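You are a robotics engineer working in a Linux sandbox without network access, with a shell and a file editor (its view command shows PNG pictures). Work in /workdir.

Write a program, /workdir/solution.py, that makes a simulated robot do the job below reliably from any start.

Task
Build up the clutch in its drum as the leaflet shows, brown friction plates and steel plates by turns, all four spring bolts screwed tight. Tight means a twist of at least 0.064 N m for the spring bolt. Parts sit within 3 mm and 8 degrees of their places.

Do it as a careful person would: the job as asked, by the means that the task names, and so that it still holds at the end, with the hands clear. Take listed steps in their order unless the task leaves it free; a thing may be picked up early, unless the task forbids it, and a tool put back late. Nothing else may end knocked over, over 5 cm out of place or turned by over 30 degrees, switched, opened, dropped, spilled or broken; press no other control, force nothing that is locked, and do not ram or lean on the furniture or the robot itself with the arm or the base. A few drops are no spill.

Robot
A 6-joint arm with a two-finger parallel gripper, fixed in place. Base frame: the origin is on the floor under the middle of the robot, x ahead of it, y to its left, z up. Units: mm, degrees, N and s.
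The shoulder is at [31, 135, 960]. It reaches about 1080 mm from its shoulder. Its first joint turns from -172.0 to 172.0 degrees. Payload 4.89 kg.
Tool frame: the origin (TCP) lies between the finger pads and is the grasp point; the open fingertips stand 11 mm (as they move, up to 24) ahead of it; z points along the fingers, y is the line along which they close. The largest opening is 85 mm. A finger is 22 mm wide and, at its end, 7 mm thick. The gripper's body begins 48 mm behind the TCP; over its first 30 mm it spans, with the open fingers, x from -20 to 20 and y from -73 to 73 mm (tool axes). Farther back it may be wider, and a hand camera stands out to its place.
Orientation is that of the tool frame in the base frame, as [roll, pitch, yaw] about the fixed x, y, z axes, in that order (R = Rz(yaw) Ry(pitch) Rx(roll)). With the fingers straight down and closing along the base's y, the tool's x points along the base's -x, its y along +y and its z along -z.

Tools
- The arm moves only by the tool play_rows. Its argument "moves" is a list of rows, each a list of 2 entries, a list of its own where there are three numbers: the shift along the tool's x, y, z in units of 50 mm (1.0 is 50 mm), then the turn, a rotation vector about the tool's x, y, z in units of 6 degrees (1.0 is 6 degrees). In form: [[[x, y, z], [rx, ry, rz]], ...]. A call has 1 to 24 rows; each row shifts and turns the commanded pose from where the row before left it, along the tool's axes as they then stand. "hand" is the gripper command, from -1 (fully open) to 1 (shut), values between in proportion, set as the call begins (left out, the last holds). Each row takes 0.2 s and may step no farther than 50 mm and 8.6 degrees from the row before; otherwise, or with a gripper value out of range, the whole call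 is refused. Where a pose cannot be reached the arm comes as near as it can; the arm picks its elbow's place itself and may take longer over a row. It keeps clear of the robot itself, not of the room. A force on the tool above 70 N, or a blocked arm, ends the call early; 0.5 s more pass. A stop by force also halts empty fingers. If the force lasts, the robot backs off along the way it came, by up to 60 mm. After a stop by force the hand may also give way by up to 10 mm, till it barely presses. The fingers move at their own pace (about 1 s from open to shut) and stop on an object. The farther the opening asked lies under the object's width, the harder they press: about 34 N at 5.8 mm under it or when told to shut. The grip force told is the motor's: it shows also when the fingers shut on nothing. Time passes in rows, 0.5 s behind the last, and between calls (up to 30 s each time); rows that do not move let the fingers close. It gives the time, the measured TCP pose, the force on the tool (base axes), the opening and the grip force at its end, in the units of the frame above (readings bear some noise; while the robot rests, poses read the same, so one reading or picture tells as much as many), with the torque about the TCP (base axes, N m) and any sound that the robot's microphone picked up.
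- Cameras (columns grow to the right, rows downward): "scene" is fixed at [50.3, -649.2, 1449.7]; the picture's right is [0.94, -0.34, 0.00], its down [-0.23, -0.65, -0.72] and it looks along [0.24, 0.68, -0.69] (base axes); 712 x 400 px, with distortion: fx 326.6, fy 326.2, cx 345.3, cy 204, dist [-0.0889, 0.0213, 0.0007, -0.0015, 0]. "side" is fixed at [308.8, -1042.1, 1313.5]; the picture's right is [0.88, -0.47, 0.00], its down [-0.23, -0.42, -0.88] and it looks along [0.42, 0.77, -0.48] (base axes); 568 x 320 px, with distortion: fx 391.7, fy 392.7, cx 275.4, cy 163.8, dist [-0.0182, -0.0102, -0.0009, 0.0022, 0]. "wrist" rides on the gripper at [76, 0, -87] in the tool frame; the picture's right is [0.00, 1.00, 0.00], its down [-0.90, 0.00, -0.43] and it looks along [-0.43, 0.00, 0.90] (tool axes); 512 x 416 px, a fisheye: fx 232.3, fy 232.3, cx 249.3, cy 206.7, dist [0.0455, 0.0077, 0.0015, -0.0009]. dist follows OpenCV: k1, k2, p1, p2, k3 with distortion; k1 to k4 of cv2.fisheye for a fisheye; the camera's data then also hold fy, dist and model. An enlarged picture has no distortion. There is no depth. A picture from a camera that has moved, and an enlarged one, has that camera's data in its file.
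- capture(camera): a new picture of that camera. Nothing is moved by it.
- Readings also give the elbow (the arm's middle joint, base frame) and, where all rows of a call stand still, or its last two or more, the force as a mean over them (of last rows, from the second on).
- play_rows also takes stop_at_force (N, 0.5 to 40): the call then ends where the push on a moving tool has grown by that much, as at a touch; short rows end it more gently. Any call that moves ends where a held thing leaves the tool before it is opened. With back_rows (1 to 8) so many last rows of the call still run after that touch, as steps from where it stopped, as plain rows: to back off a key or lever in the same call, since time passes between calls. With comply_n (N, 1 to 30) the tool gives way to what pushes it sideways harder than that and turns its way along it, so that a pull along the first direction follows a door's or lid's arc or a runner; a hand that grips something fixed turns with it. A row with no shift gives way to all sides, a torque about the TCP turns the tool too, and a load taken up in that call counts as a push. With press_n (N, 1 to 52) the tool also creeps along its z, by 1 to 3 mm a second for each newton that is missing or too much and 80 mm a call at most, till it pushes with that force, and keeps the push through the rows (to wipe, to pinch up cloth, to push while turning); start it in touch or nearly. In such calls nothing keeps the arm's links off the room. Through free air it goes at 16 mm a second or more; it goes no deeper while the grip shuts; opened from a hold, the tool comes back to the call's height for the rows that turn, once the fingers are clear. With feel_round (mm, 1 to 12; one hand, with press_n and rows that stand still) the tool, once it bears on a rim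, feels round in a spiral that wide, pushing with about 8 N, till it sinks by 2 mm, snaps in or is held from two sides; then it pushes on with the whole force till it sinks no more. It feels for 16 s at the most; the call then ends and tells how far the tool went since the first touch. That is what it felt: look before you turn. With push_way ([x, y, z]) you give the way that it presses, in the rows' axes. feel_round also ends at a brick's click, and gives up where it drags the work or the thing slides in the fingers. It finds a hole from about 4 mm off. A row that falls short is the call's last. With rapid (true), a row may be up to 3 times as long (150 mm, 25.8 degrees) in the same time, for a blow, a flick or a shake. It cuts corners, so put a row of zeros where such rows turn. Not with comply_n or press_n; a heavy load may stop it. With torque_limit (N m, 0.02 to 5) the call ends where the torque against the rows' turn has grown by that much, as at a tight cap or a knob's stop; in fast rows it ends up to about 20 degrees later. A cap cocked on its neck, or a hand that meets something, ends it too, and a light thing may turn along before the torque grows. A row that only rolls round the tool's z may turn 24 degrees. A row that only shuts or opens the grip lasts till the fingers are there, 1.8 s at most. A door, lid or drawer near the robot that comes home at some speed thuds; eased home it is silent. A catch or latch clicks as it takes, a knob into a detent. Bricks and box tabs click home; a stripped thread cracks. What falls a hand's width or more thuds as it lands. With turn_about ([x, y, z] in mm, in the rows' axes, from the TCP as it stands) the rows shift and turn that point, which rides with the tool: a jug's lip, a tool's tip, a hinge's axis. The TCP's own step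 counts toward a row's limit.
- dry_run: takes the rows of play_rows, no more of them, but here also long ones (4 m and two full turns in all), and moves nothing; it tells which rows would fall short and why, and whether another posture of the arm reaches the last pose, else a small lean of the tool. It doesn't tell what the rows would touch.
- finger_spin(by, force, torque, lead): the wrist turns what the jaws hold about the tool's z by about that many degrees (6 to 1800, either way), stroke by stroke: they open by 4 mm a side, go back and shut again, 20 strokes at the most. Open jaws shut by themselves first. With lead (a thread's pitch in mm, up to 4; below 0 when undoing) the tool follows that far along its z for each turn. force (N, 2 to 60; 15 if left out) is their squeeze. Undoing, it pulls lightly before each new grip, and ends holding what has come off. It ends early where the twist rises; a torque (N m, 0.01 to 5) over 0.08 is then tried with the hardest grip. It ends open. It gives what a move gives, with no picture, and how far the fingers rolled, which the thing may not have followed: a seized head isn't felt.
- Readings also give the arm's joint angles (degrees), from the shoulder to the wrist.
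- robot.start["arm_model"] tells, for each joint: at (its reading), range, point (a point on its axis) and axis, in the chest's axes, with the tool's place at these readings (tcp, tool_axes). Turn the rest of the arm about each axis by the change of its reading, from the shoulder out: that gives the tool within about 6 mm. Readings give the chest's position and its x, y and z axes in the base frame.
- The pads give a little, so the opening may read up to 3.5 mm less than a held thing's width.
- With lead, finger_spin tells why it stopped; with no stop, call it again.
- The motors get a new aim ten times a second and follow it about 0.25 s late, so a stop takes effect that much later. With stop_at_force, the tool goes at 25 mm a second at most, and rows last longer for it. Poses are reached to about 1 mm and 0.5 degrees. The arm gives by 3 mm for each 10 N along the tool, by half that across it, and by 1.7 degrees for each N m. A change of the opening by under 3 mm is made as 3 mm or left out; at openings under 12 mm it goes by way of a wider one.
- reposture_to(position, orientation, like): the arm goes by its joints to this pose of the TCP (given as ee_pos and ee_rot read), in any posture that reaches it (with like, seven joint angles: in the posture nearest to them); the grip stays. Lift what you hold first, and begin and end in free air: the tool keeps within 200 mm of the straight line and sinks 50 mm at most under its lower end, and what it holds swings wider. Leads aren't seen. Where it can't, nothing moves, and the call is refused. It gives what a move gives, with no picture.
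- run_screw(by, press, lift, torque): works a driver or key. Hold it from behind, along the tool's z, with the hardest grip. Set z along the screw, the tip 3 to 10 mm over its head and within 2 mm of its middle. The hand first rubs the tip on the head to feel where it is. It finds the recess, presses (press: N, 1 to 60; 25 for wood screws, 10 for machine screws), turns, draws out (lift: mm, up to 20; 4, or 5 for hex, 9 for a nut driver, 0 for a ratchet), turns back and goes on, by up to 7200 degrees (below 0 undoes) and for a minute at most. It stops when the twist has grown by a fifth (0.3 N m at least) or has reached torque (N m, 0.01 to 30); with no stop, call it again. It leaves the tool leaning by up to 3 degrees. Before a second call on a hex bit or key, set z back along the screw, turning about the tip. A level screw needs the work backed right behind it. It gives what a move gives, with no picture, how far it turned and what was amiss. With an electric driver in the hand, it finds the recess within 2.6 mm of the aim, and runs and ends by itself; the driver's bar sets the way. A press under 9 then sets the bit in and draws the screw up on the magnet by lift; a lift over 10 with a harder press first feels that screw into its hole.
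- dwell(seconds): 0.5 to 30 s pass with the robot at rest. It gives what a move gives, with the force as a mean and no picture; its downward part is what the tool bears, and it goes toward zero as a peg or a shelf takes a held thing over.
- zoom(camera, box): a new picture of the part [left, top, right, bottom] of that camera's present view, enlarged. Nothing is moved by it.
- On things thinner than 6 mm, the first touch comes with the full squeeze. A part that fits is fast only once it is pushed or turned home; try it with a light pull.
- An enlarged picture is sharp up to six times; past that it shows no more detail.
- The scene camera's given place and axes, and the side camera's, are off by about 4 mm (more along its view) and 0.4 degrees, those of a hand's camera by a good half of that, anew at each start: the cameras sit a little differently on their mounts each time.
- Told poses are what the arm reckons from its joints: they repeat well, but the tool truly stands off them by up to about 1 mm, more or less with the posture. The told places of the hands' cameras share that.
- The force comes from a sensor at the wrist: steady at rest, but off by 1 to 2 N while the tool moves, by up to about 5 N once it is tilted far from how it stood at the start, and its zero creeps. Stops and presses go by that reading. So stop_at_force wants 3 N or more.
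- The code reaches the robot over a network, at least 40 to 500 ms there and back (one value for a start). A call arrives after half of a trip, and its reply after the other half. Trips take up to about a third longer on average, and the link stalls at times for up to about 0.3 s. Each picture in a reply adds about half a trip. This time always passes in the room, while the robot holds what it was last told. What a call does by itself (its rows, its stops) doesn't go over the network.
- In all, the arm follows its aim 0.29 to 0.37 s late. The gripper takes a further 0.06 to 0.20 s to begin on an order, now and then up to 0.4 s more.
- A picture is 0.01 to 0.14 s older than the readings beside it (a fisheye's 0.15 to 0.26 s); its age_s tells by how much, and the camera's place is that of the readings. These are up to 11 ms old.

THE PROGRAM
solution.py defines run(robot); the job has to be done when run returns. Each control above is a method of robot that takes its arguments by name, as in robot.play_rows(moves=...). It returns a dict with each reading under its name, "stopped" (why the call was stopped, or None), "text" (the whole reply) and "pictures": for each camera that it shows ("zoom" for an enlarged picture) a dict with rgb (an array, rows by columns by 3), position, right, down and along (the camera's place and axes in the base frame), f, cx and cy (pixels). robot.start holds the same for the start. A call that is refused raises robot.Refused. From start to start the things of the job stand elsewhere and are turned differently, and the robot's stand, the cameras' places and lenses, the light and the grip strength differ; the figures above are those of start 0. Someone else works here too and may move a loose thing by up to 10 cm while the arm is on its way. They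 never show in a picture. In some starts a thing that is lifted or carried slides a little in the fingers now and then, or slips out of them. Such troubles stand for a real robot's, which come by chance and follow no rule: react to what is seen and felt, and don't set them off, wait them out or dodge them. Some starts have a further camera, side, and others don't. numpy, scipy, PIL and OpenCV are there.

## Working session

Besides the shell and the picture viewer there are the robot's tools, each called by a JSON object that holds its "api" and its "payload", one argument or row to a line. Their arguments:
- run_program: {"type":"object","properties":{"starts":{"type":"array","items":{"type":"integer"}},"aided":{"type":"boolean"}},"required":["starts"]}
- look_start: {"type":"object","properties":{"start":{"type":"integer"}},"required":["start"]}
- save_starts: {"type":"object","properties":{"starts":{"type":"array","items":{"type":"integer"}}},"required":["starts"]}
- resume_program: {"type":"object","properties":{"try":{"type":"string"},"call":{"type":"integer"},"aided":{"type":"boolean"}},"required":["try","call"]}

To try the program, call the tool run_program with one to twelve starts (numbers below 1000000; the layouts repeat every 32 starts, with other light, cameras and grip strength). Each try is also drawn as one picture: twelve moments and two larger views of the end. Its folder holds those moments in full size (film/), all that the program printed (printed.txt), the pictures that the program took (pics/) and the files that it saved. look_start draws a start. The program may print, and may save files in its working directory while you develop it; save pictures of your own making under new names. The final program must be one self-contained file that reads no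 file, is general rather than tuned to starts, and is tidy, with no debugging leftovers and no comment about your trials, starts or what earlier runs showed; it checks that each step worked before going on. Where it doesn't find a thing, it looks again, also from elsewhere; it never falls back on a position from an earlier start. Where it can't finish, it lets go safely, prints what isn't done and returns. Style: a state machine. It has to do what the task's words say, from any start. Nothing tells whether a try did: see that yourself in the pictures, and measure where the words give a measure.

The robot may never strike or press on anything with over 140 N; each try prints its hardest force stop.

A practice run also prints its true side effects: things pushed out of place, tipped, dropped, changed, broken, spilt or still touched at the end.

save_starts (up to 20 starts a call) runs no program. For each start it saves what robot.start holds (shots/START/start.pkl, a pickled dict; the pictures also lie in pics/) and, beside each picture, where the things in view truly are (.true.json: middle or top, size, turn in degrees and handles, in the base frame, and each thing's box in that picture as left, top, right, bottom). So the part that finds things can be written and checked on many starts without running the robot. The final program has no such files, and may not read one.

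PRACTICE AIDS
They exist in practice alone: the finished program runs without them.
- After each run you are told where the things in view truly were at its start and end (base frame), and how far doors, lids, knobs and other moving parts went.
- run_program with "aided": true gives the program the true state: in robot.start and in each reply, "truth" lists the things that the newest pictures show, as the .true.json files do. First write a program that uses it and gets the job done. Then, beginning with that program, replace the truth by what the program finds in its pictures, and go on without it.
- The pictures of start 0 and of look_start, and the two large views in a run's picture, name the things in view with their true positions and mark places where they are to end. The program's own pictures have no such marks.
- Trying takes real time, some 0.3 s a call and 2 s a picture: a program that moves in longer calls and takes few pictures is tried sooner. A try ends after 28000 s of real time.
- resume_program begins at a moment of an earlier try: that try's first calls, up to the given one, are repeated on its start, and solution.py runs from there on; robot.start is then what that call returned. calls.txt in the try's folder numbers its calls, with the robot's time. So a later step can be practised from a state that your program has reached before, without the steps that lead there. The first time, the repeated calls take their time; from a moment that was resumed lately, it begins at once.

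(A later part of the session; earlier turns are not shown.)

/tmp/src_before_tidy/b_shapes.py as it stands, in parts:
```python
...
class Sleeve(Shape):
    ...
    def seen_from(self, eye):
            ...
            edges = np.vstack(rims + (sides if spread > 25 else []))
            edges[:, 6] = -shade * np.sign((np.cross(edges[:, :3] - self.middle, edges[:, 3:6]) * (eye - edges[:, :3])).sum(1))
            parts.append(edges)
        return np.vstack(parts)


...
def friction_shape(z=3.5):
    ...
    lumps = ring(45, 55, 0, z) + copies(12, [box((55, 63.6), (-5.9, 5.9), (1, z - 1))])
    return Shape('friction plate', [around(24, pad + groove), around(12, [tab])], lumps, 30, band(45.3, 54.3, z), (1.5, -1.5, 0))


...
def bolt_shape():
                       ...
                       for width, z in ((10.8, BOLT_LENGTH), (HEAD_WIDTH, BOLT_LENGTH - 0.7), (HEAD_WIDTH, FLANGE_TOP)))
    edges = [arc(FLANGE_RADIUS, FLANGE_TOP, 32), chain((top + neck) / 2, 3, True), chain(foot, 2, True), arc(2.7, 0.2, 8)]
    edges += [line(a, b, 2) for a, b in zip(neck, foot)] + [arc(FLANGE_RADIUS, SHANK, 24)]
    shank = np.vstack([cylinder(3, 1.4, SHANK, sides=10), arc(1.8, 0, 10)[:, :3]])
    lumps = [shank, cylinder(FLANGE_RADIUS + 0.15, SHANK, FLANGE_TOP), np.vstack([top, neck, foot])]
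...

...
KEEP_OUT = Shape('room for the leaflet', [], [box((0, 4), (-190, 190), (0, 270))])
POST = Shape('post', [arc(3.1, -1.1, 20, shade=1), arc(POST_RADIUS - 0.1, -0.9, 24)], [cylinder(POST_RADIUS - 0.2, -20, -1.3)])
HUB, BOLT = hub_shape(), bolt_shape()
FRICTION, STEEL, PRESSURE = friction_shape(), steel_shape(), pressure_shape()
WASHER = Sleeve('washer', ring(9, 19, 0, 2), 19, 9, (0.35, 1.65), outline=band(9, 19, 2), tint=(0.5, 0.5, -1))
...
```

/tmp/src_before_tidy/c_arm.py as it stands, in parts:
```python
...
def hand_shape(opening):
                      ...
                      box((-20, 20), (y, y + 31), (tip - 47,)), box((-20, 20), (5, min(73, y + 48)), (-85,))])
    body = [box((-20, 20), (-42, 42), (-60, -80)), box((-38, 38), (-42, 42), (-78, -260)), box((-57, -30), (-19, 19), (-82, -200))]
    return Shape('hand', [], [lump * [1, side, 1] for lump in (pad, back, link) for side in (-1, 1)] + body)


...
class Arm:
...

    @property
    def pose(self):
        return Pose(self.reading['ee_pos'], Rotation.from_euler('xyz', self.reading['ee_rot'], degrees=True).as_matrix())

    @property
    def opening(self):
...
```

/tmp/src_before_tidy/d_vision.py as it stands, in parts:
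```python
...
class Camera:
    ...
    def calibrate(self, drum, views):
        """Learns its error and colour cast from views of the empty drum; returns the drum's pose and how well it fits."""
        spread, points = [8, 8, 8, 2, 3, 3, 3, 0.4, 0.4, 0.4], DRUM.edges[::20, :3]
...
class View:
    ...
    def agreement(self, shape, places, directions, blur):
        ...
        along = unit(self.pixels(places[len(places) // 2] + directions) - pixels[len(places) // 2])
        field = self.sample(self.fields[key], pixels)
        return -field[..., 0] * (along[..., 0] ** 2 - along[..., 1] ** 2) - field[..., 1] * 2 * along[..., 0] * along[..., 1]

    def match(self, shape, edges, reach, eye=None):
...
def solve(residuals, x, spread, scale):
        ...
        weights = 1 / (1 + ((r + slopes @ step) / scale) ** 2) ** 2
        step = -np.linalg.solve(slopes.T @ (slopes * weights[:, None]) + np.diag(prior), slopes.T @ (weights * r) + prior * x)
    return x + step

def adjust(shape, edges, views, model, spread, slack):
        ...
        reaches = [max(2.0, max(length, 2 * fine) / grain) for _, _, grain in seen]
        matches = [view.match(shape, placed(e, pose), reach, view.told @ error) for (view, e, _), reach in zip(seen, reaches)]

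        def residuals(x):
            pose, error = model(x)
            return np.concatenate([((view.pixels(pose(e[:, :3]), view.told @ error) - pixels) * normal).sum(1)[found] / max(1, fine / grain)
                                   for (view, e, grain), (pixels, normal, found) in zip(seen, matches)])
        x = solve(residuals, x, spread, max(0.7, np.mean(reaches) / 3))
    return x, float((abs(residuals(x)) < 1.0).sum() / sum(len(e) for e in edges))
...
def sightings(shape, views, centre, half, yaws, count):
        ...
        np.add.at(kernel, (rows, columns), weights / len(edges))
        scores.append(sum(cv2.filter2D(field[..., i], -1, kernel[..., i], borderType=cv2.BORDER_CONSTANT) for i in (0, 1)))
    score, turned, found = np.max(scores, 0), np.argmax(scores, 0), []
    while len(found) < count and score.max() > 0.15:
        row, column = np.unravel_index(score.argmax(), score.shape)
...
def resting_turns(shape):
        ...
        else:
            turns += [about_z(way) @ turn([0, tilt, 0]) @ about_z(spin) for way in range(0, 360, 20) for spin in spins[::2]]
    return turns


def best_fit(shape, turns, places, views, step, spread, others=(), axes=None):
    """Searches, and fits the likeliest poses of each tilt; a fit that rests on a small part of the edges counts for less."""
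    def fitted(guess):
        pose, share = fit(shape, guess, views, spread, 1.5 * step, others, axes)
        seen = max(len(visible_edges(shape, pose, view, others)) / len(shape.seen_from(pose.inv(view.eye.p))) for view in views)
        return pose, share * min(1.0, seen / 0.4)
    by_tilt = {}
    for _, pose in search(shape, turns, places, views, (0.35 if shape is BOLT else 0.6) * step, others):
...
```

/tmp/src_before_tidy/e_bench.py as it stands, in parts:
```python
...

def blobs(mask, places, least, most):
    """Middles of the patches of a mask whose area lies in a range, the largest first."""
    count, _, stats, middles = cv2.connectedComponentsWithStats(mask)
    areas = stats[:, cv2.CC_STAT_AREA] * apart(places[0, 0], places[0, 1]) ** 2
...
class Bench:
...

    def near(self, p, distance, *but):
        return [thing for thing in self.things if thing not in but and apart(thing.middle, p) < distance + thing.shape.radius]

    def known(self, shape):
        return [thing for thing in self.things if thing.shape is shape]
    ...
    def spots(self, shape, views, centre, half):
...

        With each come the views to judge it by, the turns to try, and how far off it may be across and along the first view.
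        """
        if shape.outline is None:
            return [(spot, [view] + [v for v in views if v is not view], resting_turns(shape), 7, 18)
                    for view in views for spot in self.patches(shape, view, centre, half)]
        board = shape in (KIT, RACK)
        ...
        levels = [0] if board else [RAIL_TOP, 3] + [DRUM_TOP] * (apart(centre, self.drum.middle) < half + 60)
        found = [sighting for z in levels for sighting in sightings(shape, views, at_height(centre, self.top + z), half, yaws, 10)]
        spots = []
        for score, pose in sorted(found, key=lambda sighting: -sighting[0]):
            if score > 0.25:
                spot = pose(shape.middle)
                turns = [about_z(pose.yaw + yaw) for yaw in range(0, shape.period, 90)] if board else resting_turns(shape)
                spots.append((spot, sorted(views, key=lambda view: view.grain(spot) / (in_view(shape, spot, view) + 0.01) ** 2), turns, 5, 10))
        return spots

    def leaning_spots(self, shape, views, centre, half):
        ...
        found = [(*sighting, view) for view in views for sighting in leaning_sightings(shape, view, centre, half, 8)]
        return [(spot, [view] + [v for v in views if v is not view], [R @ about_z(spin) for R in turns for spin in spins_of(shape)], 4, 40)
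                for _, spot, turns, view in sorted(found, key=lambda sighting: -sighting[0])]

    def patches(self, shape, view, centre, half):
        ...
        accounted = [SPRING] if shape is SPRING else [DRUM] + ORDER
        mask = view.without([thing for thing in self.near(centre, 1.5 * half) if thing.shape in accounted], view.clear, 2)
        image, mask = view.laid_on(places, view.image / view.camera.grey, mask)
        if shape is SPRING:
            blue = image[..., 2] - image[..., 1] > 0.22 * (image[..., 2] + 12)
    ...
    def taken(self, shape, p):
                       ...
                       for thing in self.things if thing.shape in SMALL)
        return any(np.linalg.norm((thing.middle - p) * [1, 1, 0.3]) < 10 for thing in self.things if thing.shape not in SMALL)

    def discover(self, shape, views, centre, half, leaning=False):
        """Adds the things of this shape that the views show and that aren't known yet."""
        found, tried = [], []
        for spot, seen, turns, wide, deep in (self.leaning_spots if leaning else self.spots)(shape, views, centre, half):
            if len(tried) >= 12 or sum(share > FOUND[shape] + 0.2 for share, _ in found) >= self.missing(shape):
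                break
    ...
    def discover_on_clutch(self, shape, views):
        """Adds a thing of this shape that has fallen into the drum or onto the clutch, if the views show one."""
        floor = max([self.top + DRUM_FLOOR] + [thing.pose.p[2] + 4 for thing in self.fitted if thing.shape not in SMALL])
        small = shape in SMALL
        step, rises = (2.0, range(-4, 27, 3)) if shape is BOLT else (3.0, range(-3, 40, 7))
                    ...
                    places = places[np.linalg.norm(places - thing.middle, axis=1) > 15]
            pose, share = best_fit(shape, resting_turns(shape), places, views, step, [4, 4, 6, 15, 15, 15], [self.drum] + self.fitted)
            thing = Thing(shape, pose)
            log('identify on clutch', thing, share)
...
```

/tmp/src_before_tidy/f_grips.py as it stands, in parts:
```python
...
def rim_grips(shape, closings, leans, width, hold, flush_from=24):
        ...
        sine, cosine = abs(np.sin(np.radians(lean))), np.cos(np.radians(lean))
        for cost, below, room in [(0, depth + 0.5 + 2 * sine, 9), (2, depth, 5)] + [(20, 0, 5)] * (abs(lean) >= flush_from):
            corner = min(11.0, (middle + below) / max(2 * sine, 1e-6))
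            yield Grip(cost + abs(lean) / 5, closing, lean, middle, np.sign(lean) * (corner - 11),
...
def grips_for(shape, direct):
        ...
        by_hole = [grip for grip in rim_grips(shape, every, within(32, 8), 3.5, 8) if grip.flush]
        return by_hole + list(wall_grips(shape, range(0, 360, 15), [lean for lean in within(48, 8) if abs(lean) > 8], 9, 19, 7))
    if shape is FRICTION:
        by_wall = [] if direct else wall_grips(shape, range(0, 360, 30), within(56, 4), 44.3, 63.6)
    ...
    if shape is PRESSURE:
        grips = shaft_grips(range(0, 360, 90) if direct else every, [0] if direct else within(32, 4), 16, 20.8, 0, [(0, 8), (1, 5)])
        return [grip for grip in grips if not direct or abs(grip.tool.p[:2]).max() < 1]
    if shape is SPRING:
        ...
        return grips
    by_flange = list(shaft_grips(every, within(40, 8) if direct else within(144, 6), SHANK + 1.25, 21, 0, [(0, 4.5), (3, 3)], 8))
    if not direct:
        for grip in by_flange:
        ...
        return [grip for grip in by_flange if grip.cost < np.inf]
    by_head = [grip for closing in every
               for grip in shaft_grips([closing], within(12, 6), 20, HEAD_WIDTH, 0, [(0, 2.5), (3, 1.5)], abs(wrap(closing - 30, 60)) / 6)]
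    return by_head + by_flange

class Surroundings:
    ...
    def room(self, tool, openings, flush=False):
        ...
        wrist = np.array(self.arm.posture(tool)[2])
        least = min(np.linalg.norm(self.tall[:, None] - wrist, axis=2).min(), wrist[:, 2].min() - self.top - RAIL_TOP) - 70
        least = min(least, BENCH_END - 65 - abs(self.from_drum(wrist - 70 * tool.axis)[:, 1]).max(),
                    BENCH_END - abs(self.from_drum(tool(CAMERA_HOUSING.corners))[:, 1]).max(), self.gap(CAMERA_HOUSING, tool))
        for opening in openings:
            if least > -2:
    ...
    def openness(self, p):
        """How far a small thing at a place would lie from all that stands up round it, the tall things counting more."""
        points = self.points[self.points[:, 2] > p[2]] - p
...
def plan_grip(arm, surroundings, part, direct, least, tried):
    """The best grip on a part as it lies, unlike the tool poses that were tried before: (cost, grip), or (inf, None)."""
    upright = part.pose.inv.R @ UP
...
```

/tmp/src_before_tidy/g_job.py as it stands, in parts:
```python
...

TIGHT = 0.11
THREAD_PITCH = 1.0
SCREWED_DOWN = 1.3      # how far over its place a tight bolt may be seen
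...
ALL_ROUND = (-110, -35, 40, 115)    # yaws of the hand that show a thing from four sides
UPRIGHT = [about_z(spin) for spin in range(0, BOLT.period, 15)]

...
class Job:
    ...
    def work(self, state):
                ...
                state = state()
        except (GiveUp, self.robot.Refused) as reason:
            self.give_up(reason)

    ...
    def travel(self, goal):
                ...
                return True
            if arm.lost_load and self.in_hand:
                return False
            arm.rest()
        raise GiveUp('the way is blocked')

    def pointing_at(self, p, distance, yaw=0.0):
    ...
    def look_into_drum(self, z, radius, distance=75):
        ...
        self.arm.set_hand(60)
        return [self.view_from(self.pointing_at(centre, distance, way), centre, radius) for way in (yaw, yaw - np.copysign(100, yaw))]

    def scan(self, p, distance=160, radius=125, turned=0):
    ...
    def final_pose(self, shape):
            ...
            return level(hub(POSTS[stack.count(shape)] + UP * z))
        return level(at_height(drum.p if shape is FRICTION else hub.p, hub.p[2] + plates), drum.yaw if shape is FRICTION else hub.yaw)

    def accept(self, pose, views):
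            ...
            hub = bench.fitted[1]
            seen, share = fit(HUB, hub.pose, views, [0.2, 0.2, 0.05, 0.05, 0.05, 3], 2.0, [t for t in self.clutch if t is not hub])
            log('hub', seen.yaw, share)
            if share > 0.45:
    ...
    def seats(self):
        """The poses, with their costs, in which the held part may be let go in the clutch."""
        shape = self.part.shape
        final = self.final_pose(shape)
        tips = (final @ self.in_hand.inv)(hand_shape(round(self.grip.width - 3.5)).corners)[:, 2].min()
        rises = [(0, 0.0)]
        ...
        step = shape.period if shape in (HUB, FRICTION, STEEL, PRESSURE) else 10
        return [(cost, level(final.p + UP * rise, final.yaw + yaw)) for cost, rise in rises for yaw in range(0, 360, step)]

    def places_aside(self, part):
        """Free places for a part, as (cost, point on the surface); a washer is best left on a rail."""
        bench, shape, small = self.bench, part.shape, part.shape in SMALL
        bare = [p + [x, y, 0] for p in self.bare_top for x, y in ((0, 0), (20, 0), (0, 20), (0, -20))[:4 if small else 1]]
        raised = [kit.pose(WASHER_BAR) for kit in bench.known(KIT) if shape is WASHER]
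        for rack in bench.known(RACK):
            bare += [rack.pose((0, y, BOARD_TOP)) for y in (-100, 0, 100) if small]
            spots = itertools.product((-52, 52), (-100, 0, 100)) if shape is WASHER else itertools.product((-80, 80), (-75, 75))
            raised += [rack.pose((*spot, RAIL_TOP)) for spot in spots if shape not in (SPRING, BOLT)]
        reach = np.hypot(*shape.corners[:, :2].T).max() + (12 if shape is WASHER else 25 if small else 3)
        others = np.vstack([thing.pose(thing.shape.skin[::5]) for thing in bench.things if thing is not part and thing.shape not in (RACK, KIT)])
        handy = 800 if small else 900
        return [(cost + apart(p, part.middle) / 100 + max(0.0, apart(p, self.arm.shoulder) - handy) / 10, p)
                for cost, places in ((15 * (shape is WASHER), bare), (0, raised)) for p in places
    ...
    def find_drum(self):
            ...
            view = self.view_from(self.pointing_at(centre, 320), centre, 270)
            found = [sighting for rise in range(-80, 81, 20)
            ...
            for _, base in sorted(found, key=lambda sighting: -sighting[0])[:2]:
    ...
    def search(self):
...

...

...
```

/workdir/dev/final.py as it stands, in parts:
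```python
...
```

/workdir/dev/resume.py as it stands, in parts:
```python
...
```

```bash
cd /workdir; cat dev/sub.py; cat > /tmp/tidy.py <<'E'
import sys; sys.path.insert(0,'/workdir/dev')
def sub(f,*pairs):
    p='/workdir/src/'+f; s=open(p).read()
    for a,b in zip(pairs[::2],pairs[1::2]):
        assert s.count(a)==1,(f,s.count(a),a)
        s=s.replace(a,b)
    open(p,'w').write(s)

sub('b_shapes.py',
"""            edges[:, 6] = -shade * np.sign((np.cross(edges[:, :3] - self.middle, edges[:, 3:6]) * (eye - edges[:, :3])).sum(1))
""",
"""            winding = (np.cross(edges[:, :3] - self.middle, edges[:, 3:6]) * (eye - edges[:, :3])).sum(1)
            edges[:, 6] = -shade * np.sign(winding)
""",
"""    return Shape('friction plate', [around(24, pad + groove), around(12, [tab])], lumps, 30, band(45.3, 54.3, z), (1.5, -1.5, 0))
""",
"""    edges = [around(24, pad + groove), around(12, [tab])]
    return Shape('friction plate', edges, lumps, 30, band(45.3, 54.3, z), (1.5, -1.5, 0))
""",
"""    edges = [arc(FLANGE_RADIUS, FLANGE_TOP, 32), chain((top + neck) / 2, 3, True), chain(foot, 2, True), arc(2.7, 0.2, 8)]
    edges += [line(a, b, 2) for a, b in zip(neck, foot)] + [arc(FLANGE_RADIUS, SHANK, 24)]
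""",
"""    edges = [arc(FLANGE_RADIUS, FLANGE_TOP, 32), chain((top + neck) / 2, 3, True), chain(foot, 2, True)]
    edges += [arc(2.7, 0.2, 8)] + [line(a, b, 2) for a, b in zip(neck, foot)] + [arc(FLANGE_RADIUS, SHANK, 24)]
""",
"""POST = Shape('post', [arc(3.1, -1.1, 20, shade=1), arc(POST_RADIUS - 0.1, -0.9, 24)], [cylinder(POST_RADIUS - 0.2, -20, -1.3)])
""",
"""POST = Shape('post', [arc(3.1, -1.1, 20, shade=1), arc(POST_RADIUS - 0.1, -0.9, 24)],
             [cylinder(POST_RADIUS - 0.2, -20, -1.3)])
""")

sub('c_arm.py',
"""    body = [box((-20, 20), (-42, 42), (-60, -80)), box((-38, 38), (-42, 42), (-78, -260)), box((-57, -30), (-19, 19), (-82, -200))]
""",
"""    body = [box((-20, 20), (-42, 42), (-60, -80)), box((-38, 38), (-42, 42), (-78, -260)),
            box((-57, -30), (-19, 19), (-82, -200))]
""",
"""        return Pose(self.reading['ee_pos'], Rotation.from_euler('xyz', self.reading['ee_rot'], degrees=True).as_matrix())
""",
"""        rotation = Rotation.from_euler('xyz', self.reading['ee_rot'], degrees=True)
        return Pose(self.reading['ee_pos'], rotation.as_matrix())
""",
"""    @property
    def force(self):
        return np.array(self.reading.get('mean force', self.reading['ft_force']))

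""","")

sub('d_vision.py',
"""Learns its error and colour cast from views of the empty drum; returns the drum's pose and how well it fits.""",
"""Learns its error and colour cast from the empty drum; returns the drum's pose and how well it fits.""",
"""        field = self.sample(self.fields[key], pixels)
        return -field[..., 0] * (along[..., 0] ** 2 - along[..., 1] ** 2) - field[..., 1] * 2 * along[..., 0] * along[..., 1]
""",
"""        field, x, y = self.sample(self.fields[key], pixels), along[..., 0], along[..., 1]
        return -field[..., 0] * (x ** 2 - y ** 2) - field[..., 1] * 2 * x * y
""",
"""        step = -np.linalg.solve(slopes.T @ (slopes * weights[:, None]) + np.diag(prior), slopes.T @ (weights * r) + prior * x)
""",
"""        curvature = slopes.T @ (slopes * weights[:, None]) + np.diag(prior)
        step = -np.linalg.solve(curvature, slopes.T @ (weights * r) + prior * x)
""",
"""        matches = [view.match(shape, placed(e, pose), reach, view.told @ error) for (view, e, _), reach in zip(seen, reaches)]
""",
"""        matches = [view.match(shape, placed(e, pose), reach, view.told @ error)
                   for (view, e, _), reach in zip(seen, reaches)]
""",
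"""            return np.concatenate([((view.pixels(pose(e[:, :3]), view.told @ error) - pixels) * normal).sum(1)[found] / max(1, fine / grain)
                                   for (view, e, grain), (pixels, normal, found) in zip(seen, matches)])
""",
"""            parts = []
            for (view, e, grain), (pixels, normal, found) in zip(seen, matches):
                off = ((view.pixels(pose(e[:, :3]), view.told @ error) - pixels) * normal).sum(1)
                parts.append(off[found] / max(1, fine / grain))
            return np.concatenate(parts)
""",
"""        scores.append(sum(cv2.filter2D(field[..., i], -1, kernel[..., i], borderType=cv2.BORDER_CONSTANT) for i in (0, 1)))
""",
"""        scores.append(sum(cv2.filter2D(field[..., i], -1, kernel[..., i], borderType=cv2.BORDER_CONSTANT)
                          for i in (0, 1)))
""",
"""            turns += [about_z(way) @ turn([0, tilt, 0]) @ about_z(spin) for way in range(0, 360, 20) for spin in spins[::2]]
""",
"""            turns += [about_z(way) @ turn([0, tilt, 0]) @ about_z(spin)
                      for way in range(0, 360, 20) for spin in spins[::2]]
""",
"""Searches, and fits the likeliest poses of each tilt; a fit that rests on a small part of the edges counts for less.""",
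"""Searches, and fits the likeliest poses of each tilt; a fit that rests on few of the edges counts for less.""",
"""        seen = max(len(visible_edges(shape, pose, view, others)) / len(shape.seen_from(pose.inv(view.eye.p))) for view in views)
""",
"""        seen = max(len(visible_edges(shape, pose, view, others)) / len(shape.seen_from(pose.inv(view.eye.p)))
                   for view in views)
""")

sub('e_bench.py',
"""    count, _, stats, middles = cv2""","""    _, _, stats, middles = cv2""",
"""        return [thing for thing in self.things if thing not in but and apart(thing.middle, p) < distance + thing.shape.radius]
""",
"""        return [thing for thing in self.things
                if thing not in but and apart(thing.middle, p) < distance + thing.shape.radius]
""",
"""        With each come the views to judge it by, the turns to try, and how far off it may be across and along the first view.
""",
"""        With each come the views to judge it by, the turns to try, and how far
        off it may be across and along the first view.
""",
"""        found = [sighting for z in levels for sighting in sightings(shape, views, at_height(centre, self.top + z), half, yaws, 10)]
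""",
"""        found = [sighting for z in levels
                 for sighting in sightings(shape, views, at_height(centre, self.top + z), half, yaws, 10)]
""",
"""                turns = [about_z(pose.yaw + yaw) for yaw in range(0, shape.period, 90)] if board else resting_turns(shape)
                spots.append((spot, sorted(views, key=lambda view: view.grain(spot) / (in_view(shape, spot, view) + 0.01) ** 2), turns, 5, 10))
""",
"""                sharpest = sorted(views, key=lambda view: view.grain(spot) / (in_view(shape, spot, view) + 0.01) ** 2)
                quarters = [about_z(pose.yaw + yaw) for yaw in range(0, shape.period, 90)]
                spots.append((spot, sharpest, quarters if board else resting_turns(shape), 5, 10))
""",
"""        return [(spot, [view] + [v for v in views if v is not view], [R @ about_z(spin) for R in turns for spin in spins_of(shape)], 4, 40)
""",
"""        return [(spot, led_by(view, views), [R @ about_z(spin) for R in turns for spin in spins_of(shape)], 4, 40)
""",
"""            return [(spot, [view] + [v for v in views if v is not view], resting_turns(shape), 7, 18)
""",
"""            return [(spot, led_by(view, views), resting_turns(shape), 7, 18)
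""",
"""def blobs(mask""",
"""def led_by(first, views):
    return [first] + [view for view in views if view is not first]


def blobs(mask""",
"""        mask = view.without([thing for thing in self.near(centre, 1.5 * half) if thing.shape in accounted], view.clear, 2)
        image, mask = view.laid_on(places, view.image / view.camera.grey, mask)
""",
"""        known = [thing for thing in self.near(centre, 1.5 * half) if thing.shape in accounted]
        image, mask = view.laid_on(places, view.image / view.camera.grey, view.without(known, view.clear, 2))
""",
"""        return any(np.linalg.norm((thing.middle - p) * [1, 1, 0.3]) < 10 for thing in self.things if thing.shape not in SMALL)
""",
"""        return any(np.linalg.norm((thing.middle - p) * [1, 1, 0.3]) < 10
                   for thing in self.things if thing.shape not in SMALL)
""",
"""        found, tried = [], []
        for spot, seen, turns, wide, deep in (self.leaning_spots if leaning else self.spots)(shape, views, centre, half):
""",
"""        spots, found, tried = self.leaning_spots if leaning else self.spots, [], []
        for spot, seen, turns, wide, deep in spots(shape, views, centre, half):
""",
"""        floor = max([self.top + DRUM_FLOOR] + [thing.pose.p[2] + 4 for thing in self.fitted if thing.shape not in SMALL])
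""",
"""        stack = [thing.pose.p[2] + 4 for thing in self.fitted if thing.shape not in SMALL]
        floor = max([self.top + DRUM_FLOOR] + stack)
""",
"""            pose, share = best_fit(shape, resting_turns(shape), places, views, step, [4, 4, 6, 15, 15, 15], [self.drum] + self.fitted)
""",
"""            pose, share = best_fit(shape, resting_turns(shape), places, views, step, [4, 4, 6, 15, 15, 15], self.clutch)
""",
"""    def near(self, p, distance, *but):""",
"""    @property
    def clutch(self):
        return [self.drum] + self.fitted

    def near(self, p, distance, *but):""")

sub('f_grips.py',
"""        for cost, below, room in [(0, depth + 0.5 + 2 * sine, 9), (2, depth, 5)] + [(20, 0, 5)] * (abs(lean) >= flush_from):
""",
"""        flush = [(20, 0, 5)] if abs(lean) >= flush_from else []
        for cost, below, room in [(0, depth + 0.5 + 2 * sine, 9), (2, depth, 5)] + flush:
""",
"""        return by_hole + list(wall_grips(shape, range(0, 360, 15), [lean for lean in within(48, 8) if abs(lean) > 8], 9, 19, 7))
""",
"""        leans = [lean for lean in within(48, 8) if abs(lean) > 8]
        return by_hole + list(wall_grips(shape, range(0, 360, 15), leans, 9, 19, 7))
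""",
"""        grips = shaft_grips(range(0, 360, 90) if direct else every, [0] if direct else within(32, 4), 16, 20.8, 0, [(0, 8), (1, 5)])
""",
"""        closings, leans = (range(0, 360, 90), [0]) if direct else (every, within(32, 4))
        grips = shaft_grips(closings, leans, 16, 20.8, 0, [(0, 8), (1, 5)])
""",
"""    by_flange = list(shaft_grips(every, within(40, 8) if direct else within(144, 6), SHANK + 1.25, 21, 0, [(0, 4.5), (3, 3)], 8))
""",
"""    leans = within(40, 8) if direct else within(144, 6)
    by_flange = list(shaft_grips(every, leans, SHANK + 1.25, 21, 0, [(0, 4.5), (3, 3)], 8))
""",
"""    by_head = [grip for closing in every
               for grip in shaft_grips([closing], within(12, 6), 20, HEAD_WIDTH, 0, [(0, 2.5), (3, 1.5)], abs(wrap(closing - 30, 60)) / 6)]
""",
"""    by_head = []
    for closing in every:
        off_flats = abs(wrap(closing - 30, 60))
        by_head += shaft_grips([closing], within(12, 6), 20, HEAD_WIDTH, 0, [(0, 2.5), (3, 1.5)], off_flats / 6)
""",
"""        least = min(np.linalg.norm(self.tall[:, None] - wrist, axis=2).min(), wrist[:, 2].min() - self.top - RAIL_TOP) - 70
        least = min(least, BENCH_END - 65 - abs(self.from_drum(wrist - 70 * tool.axis)[:, 1]).max(),
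                    BENCH_END - abs(self.from_drum(tool(CAMERA_HOUSING.corners))[:, 1]).max(), self.gap(CAMERA_HOUSING, tool))
""",
"""        least = min(np.linalg.norm(self.tall[:, None] - wrist, axis=2).min() - 70,
                    wrist[:, 2].min() - self.top - RAIL_TOP - 70,
                    BENCH_END - 65 - abs(self.from_drum(wrist - 70 * tool.axis)[:, 1]).max(),
                    BENCH_END - abs(self.from_drum(tool(CAMERA_HOUSING.corners))[:, 1]).max(),
                    self.gap(CAMERA_HOUSING, tool))
""",
"""How far a small thing at a place would lie from all that stands up round it, the tall things counting more.""",
"""How far a small thing at a place would lie from all that stands round it; tall things count more.""",
"""The best grip on a part as it lies, unlike the tool poses that were tried before: (cost, grip), or (inf, None).""",
"""The best grip on a part as it lies, unlike those tried before: (cost, grip), or (inf, None).""")

sub('g_job.py',
"""        return [self.view_from(self.pointing_at(centre, distance, way), centre, radius) for way in (yaw, yaw - np.copysign(100, yaw))]
""",
"""        yaws = (yaw, yaw - np.copysign(100, yaw))
        return [self.view_from(self.pointing_at(centre, distance, way), centre, radius) for way in yaws]
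""",
"""        return level(at_height(drum.p if shape is FRICTION else hub.p, hub.p[2] + plates), drum.yaw if shape is FRICTION else hub.yaw)
""",
"""        guide = drum if shape is FRICTION else hub
        return level(at_height(guide.p, hub.p[2] + plates), guide.yaw)
""",
"""            seen, share = fit(HUB, hub.pose, views, [0.2, 0.2, 0.05, 0.05, 0.05, 3], 2.0, [t for t in self.clutch if t is not hub])
""",
"""            others = [thing for thing in self.clutch if thing is not hub]
            seen, share = fit(HUB, hub.pose, views, [0.2, 0.2, 0.05, 0.05, 0.05, 3], 2.0, others)
""",
"""        return [(cost, level(final.p + UP * rise, final.yaw + yaw)) for cost, rise in rises for yaw in range(0, 360, step)]
""",
"""        return [(cost, level(final.p + UP * rise, final.yaw + yaw))
                for cost, rise in rises for yaw in range(0, 360, step)]
""",
"""        bare = [p + [x, y, 0] for p in self.bare_top for x, y in ((0, 0), (20, 0), (0, 20), (0, -20))[:4 if small else 1]]
""",
"""        shifts = ((0, 0), (20, 0), (0, 20), (0, -20)) if small else ((0, 0),)
        bare = [p + [x, y, 0] for p in self.bare_top for x, y in shifts]
""",
"""            spots = itertools.product((-52, 52), (-100, 0, 100)) if shape is WASHER else itertools.product((-80, 80), (-75, 75))
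""",
"""            spots = itertools.product(*(((-52, 52), (-100, 0, 100)) if shape is WASHER else ((-80, 80), (-75, 75))))
""",
"""        others = np.vstack([thing.pose(thing.shape.skin[::5]) for thing in bench.things if thing is not part and thing.shape not in (RACK, KIT)])
""",
"""        others = np.vstack([thing.pose(thing.shape.skin[::5]) for thing in bench.things
                            if thing is not part and thing.shape not in (RACK, KIT)])
""",
"""            found = [sighting for rise in range(-80, 81, 20)
                     for sighting in sightings(DRUM, [view], view.on_plane(centre, centre[2] + rise), 230, range(0, 90, 3), 1)]
""",
"""            levels = [view.on_plane(centre, centre[2] + rise) for rise in range(-80, 81, 20)]
            found = [sighting for p in levels for sighting in sightings(DRUM, [view], p, 230, range(0, 90, 3), 1)]
""",
"""        kin = [thing.middle for thing in bench.loose + bench.fixed if thing.shape in ((KIT,) if shape in SMALL else (PRESSURE, shape))]
""",
"""        company = (KIT,) if shape in SMALL else (PRESSURE, shape)
        kin = [thing.middle for thing in bench.loose + bench.fixed if thing.shape in company]
""",
"""        stations = [frame([x, y, 0]) for x in np.linspace(-200, 30, rows) for y in np.linspace(-REACH_ALONG, REACH_ALONG, columns)]
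""",
"""        stations = [frame([x, y, 0])
                    for x in np.linspace(-200, 30, rows) for y in np.linspace(-REACH_ALONG, REACH_ALONG, columns)]
""",
"""        self.bench.discover_on_clutch(shape, [self.view_from(self.pointing_at(centre, 100, yaw), centre, 90) for yaw in ALL_ROUND])
""",
"""        views = [self.view_from(self.pointing_at(centre, 100, yaw), centre, 90) for yaw in ALL_ROUND]
        self.bench.discover_on_clutch(shape, views)
""",
"""            plans = [(*self.plan(thing, aside, least), thing) for thing in things if not aside or self.places_aside(thing)]
            cost, self.grip, self.part = min(plans, key=lambda plan: plan[0], default=(np.inf, None, None))
""",
"""            plans = [(*self.plan(thing, aside, least), thing)
                     for thing in things if not aside or self.places_aside(thing)]
            _, self.grip, self.part = min(plans, key=lambda plan: plan[0], default=(np.inf, None, None))
""",
"""log('choose', self.part, aside, cost)""","""log('choose', self.part, aside, _)""",
"""What may be taken next, the best first: the things, whether to put them aside, and the room that the hand needs.""",
"""What may be taken next, the best first: the things, whether to put them aside, and the room needed.""",
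"""        for part.pose in [part.pose] + [part.pose @ Pose(UP * SPRING_LENGTH, turn([180, 0, 0]))] * (part.shape is SPRING):
            plans.append((*plan_grip(self.arm, surroundings, part, not aside, least, self.tried), part.pose))
""",
"""        upended = [part.pose @ Pose(UP * SPRING_LENGTH, turn([180, 0, 0]))] if part.shape is SPRING else []
        for pose in [part.pose] + upended:
            cost, grip = plan_grip(self.arm, surroundings, Thing(part.shape, pose), not aside, least, self.tried)
            plans.append((cost, grip, pose))
""",
"""            pose, share = max((pose, share), identify(shape, part.middle, views, resting_turns(shape), 9, 8, others), key=lambda found: found[1])
""",
"""            afresh = identify(shape, part.middle, views, resting_turns(shape), 9, 8, others)
            pose, share = max((pose, share), afresh, key=lambda found: found[1])
""",
"""        spread = {SPRING: [0.7, 0.4, 0.7, 0.5, 2, 0.5], BOLT: [0.7, 0.4, 0.7, 0.2, 0.2 if self.part.pose.tilt < 1 else 2, 4]}.get(shape, [2, 1, 2, 2, 3, 3])
""",
"""        spread = {SPRING: [0.7, 0.4, 0.7, 0.5, 2, 0.5],
                  BOLT: [0.7, 0.4, 0.7, 0.2, 0.2 if self.part.pose.tilt < 1 else 2, 4]}.get(shape, [2, 1, 2, 2, 3, 3])
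""",
"""            extra, seat = plan_release(arm, Surroundings(arm, self.bench, p), self.grip, self.in_hand, self.seats_aside(p))
""",
"""            surroundings = Surroundings(arm, self.bench, p)
            extra, seat = plan_release(arm, surroundings, self.grip, self.in_hand, self.seats_aside(p))
""",
"""        cost, seat = min(plans, key=lambda plan: plan[0], default=(np.inf, None))
        log('aside', cost, seat)
""",
"""        _, seat = min(plans, key=lambda plan: plan[0], default=(np.inf, None))
        log('aside', _, seat)
""",
"""        if self.grip.inside and not self.measure_held(self.camera.look((arm.pose @ self.in_hand).p, part.shape.radius + 14)):
""",
"""        held = (arm.pose @ self.in_hand).p
        if self.grip.inside and not self.measure_held(self.camera.look(held, part.shape.radius + 14)):
""",
"""        cost, self.seat = plan_release(self.arm, surroundings, self.grip, self.in_hand, self.seats())
        log('carry', cost, self.seat and self.seat.p)
""",
"""        _, self.seat = plan_release(self.arm, surroundings, self.grip, self.in_hand, self.seats())
        log('carry', _, self.seat and self.seat.p)
""",
"""        seat = min((seat for _, seat in self.seats()), key=lambda seat: np.linalg.norm(seat.R - self.seat.R) + abs(seat.p[2] - self.seat.p[2]) / 100)
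""",
"""        seat = min((seat for _, seat in self.seats()),
                   key=lambda seat: np.linalg.norm(seat.R - self.seat.R) + abs(seat.p[2] - self.seat.p[2]) / 100)
""",
"""        stopped = arm.feel_to(goal.raised(-beyond), UP * (over.p[2] - goal.p[2] + beyond - 6), 8)
        log('insert', stopped, short()""",
"""        arm.feel_to(goal.raised(-beyond), UP * (over.p[2] - goal.p[2] + beyond - 6), 8)
        log('insert', bool(arm.reading['stopped']), short()""",
"""            arm.reading = self.robot.play_rows(moves=[STILL] * 2, press_n=8, feel_round=2.5, push_way=(arm.aim.R.T @ -UP).tolist())
""",
"""            down = (arm.aim.R.T @ -UP).tolist()
            arm.reading = self.robot.play_rows(moves=[STILL] * 2, press_n=8, feel_round=2.5, push_way=down)
""",
"""        shape = self.part.shape
        across, over, tilt = {WASHER: (2.5, 0.65, 5), SPRING: (2.6, 2.5, 8), BOLT: (3.0, 3.0, 12)}.get(shape, (2.8, 1.5, 2))
""",
"""        shape = self.part.shape
        across, over, tilt = SEATED.get(shape, (2.8, 1.5, 2))
""",
"""UPRIGHT = [about_z""",
"""SEATED = {WASHER: (2.5, 0.65, 5), SPRING: (2.6, 2.5, 8), BOLT: (3.0, 3.0, 12)}      # how far across, over, tilted
UPRIGHT = [about_z""",
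"""            other, better = identify(shape, expected(shape.middle) + UP * 20, views, resting_turns(shape), 12, 22, self.clutch)
""",
"""            higher = expected(shape.middle) + UP * 20
            other, better = identify(shape, higher, views, resting_turns(shape), 12, 22, self.clutch)
""",
"""        arm.move(*[Pose(centre + 0.08 * i * heading(50 * i), hand_down(yaw + 2 * np.sin(i / 3))) for i in range(22)], Pose(centre, hand_down(yaw)))
""",
"""        spiral = [Pose(centre + 0.08 * i * heading(50 * i), hand_down(yaw + 2 * np.sin(i / 3))) for i in range(22)]
        arm.move(*spiral, Pose(centre, hand_down(yaw)))
""",
"""        stopped = arm.feel_to(tool, UP * 12, 5)
        log('on head', stopped,""",
"""        arm.feel_to(tool, UP * 12, 5)
        log('on head', bool(arm.reading['stopped']),""",
"""    @property
    def clutch(self):
        return [self.bench.drum] + self.bench.fitted
""",
"""    @property
    def clutch(self):
        return self.bench.clutch
""",
"""        except (GiveUp, self.robot.Refused) as reason:
            self.give_up(reason)""",
"""        except (GiveUp, self.robot.Refused, ValueError, cv2.error) as reason:
            self.give_up(reason)""",
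"""TIGHT = 0.11
""","""TIGHT = 0.11            # N m, well over the 0.064 that a spring bolt needs
""")
E
python3 /tmp/tidy.py && cat >> dev/t_dev.py <<'E'

Arm.force = property(lambda self: np.array(self.reading.get('mean force', self.reading['ft_force'])))
E
python3 dev/final.py; python3 dev/unused.py solution.py; awk 'length>120{print FNR": "$0}' solution.py
```

```text
def sub(p,*pairs):
    p='/workdir/src/'+p; s=open(p).read()
    for a,b in zip(pairs[::2],pairs[1::2]):
        assert s.count(a)==1,(p,a,s.count(a))
        s=s.replace(a,b)
    open(p,'w').write(s)
def between(p,a,b,new):
    p='/workdir/src/'+p; s=open(p).read()
    assert s.count(a)==1,(a,s.count(a))
    i=s.index(a); j=s.index(b,i) if b else len(s)
    open(p,'w').write(s[:i]+new+s[j:])
unused global run
lines 1989 over 120: 0 over 130: 0 max 120
```

```bash
cd /workdir; python3 - <<'E'
p='/workdir/src/g_job.py'; s=open(p).read()
s=s.replace("""    @property
    def clutch(self):
        return self.bench.clutch

""","")
s=s.replace("self.clutch","self.bench.clutch")
s=s.replace("[thing for thing in self.bench.clutch if thing is not hub]","[thing for thing in bench.clutch if thing is not hub]")
s=s.replace("if not self.measure_held(view, self.bench.clutch):","if not self.measure_held(view, bench.clutch):")
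open(p,'w').write(s)
E
python3 dev/final.py; python3 dev/unused.py solution.py; awk 'length>120{print FNR": "$0}' solution.py
cat > dev/same.py <<'E'
"""feeds a recorded try to solution.py and tells whether it makes the same calls"""
import sys,pickle,numpy as np,cv2,importlib.util
def unpack(r):
    if isinstance(r,dict) and r.get('pictures'):
        r=dict(r); r['pictures']={k:{**v,'rgb':cv2.imdecode(v['rgb'],1)} for k,v in r['pictures'].items()}
    return r
def flat(x):
    if isinstance(x,dict): return [v for k in sorted(x) for v in flat(x[k])]
    if isinstance(x,(list,tuple)): return [v for y in x for v in flat(y)]
    return [0.0] if isinstance(x,str) else [float(x)]
class End(BaseException): pass
class R:
    class Refused(Exception): pass
    def __init__(s,run):
        s.f=open(f'/workdir/runs/{run}/record.pkl','rb'); s.start=unpack(pickle.load(s.f)); s.n=0; s.worst=0
    def __getattr__(s,name):
        def call(**kw):
            n,k,r=pickle.load(s.f); s.n+=1
            a,b=flat(k),flat(kw)
            if n!=name or len(a)!=len(b): raise End(f'call {s.n} differs: {n} {name}')
            s.worst=max(s.worst,np.abs(np.array(a)-b).max())
            return unpack(r)
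        return call
spec=importlib.util.spec_from_file_location('S','/workdir/solution.py'); S=importlib.util.module_from_spec(spec); spec.loader.exec_module(S)
for run in sys.argv[1:]:
    r=R(run)
    try: S.run(r)
    except End as e: print(e)
    print(run,'calls',r.n,'largest difference',r.worst,flush=True)
E
(OMP_NUM_THREADS=1 OPENBLAS_NUM_THREADS=1 python3 dev/same.py 049_start360 049_start357 > /tmp/same1.txt 2>&1 &) ; OMP_NUM_THREADS=1 OPENBLAS_NUM_THREADS=1 timeout 560 python3 dev/same.py 049_start355 049_start363; cat /tmp/same1.txt
```

```text
unused global run
lines 1985 over 120: 0 over 130: 0 max 120
The clutch is built up and its four bolts are tight.
049_start355 calls 537 largest difference 0
The clutch is built up and its four bolts are tight.
049_start363 calls 514 largest difference 0
The clutch is built up and its four bolts are tight.
049_start360 calls 538 largest difference 0
```

```bash
cd /workdir; cat /tmp/same1.txt; python3 - <<'E'
import sys; sys.path.insert(0,'dev')
from sub import sub
sub('g_job.py',
"""            if arm.lost_load and self.in_hand:
                return False
            arm.rest()
""","""            if arm.lost_load and self.in_hand:
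                return False
            print('The hand was stopped on its way.')
            arm.rest()
""",
"""        if share < FOUND[shape]:
            bench.loose.remove(part)
""","""        if share < FOUND[shape]:
            print(f'The {shape.name} is not where it was seen.')
            bench.loose.remove(part)
""",
"""        if stopped and short > 2.0 + 3.5 * grip.flush:
""","""        if stopped and short > 2.0 + 3.5 * grip.flush:
            print(f'The fingers met something on their way to the {part.shape.name}.')
""",
"""        if not grip.inside and not arm.pinches(grip.width):
""","""        if not grip.inside and not arm.pinches(grip.width):
            print(f'The fingers missed the {part.shape.name}.')
""",
"""        arm, source = self.arm, self.part.middle
""","""        arm, source = self.arm, self.part.middle
        print(f'The {self.part.shape.name} has left the hand.')
""",
"""        part.pose = pose
        if share < FOUND[shape] - 0.1:
            return self.lose_sight_of(final.p)
        if self.is_seated(pose, expected):
            return self.screw if shape is BOLT else self.accept(level(final.p, pose.yaw), views)
""","""        part.pose, seen = pose, share >= FOUND[shape] - 0.1
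        if seen and self.is_seated(pose, expected):
            return self.screw if shape is BOLT else self.accept(level(final.p, pose.yaw), views)
        print(f'The {shape.name} is not in its seat yet.')
        if not seen:
            return self.lose_sight_of(final.p)
""",
"""        self.count_try('a bolt does not get tight')
""","""        print('The bolt is not tight yet.')
        self.count_try('a bolt does not get tight')
""")
E
python3 dev/final.py; python3 dev/unused.py solution.py; grep -n "print(\|log(\|open(" solution.py; md5sum solution.py; cp solution.py /tmp/final_v1.py
```

```text
The clutch is built up and its four bolts are tight.
049_start360 calls 538 largest difference 0
The clutch is built up and its four bolts are tight.
049_start357 calls 495 largest difference 0
unused global run
lines 1992 over 120: 0 over 130: 0 max 120
720:    amount = cv2.GaussianBlur(np.log(image + 10) @ np.float32(tint), (0, 0), 1.0)
1383:        print(f'Not finished: {reason}. Still to be fitted: {", ".join(shape.name for shape in left) or "nothing"}.')
1414:            print('The hand was stopped on its way.')
1701:            print(f'The {shape.name} is not where it was seen.')
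1763:            print(f'The fingers met something on their way to the {part.shape.name}.')
1771:            print(f'The fingers missed the {part.shape.name}.')
1785:        print(f'The {self.part.shape.name} has left the hand.')
1927:        print(f'The {shape.name} is not in its seat yet.')
1980:        print('The bolt is not tight yet.')
1987:        print('The clutch is built up and its four bolts are tight.')
319f606d760fea865a7bdccb583a90df  solution.py
```

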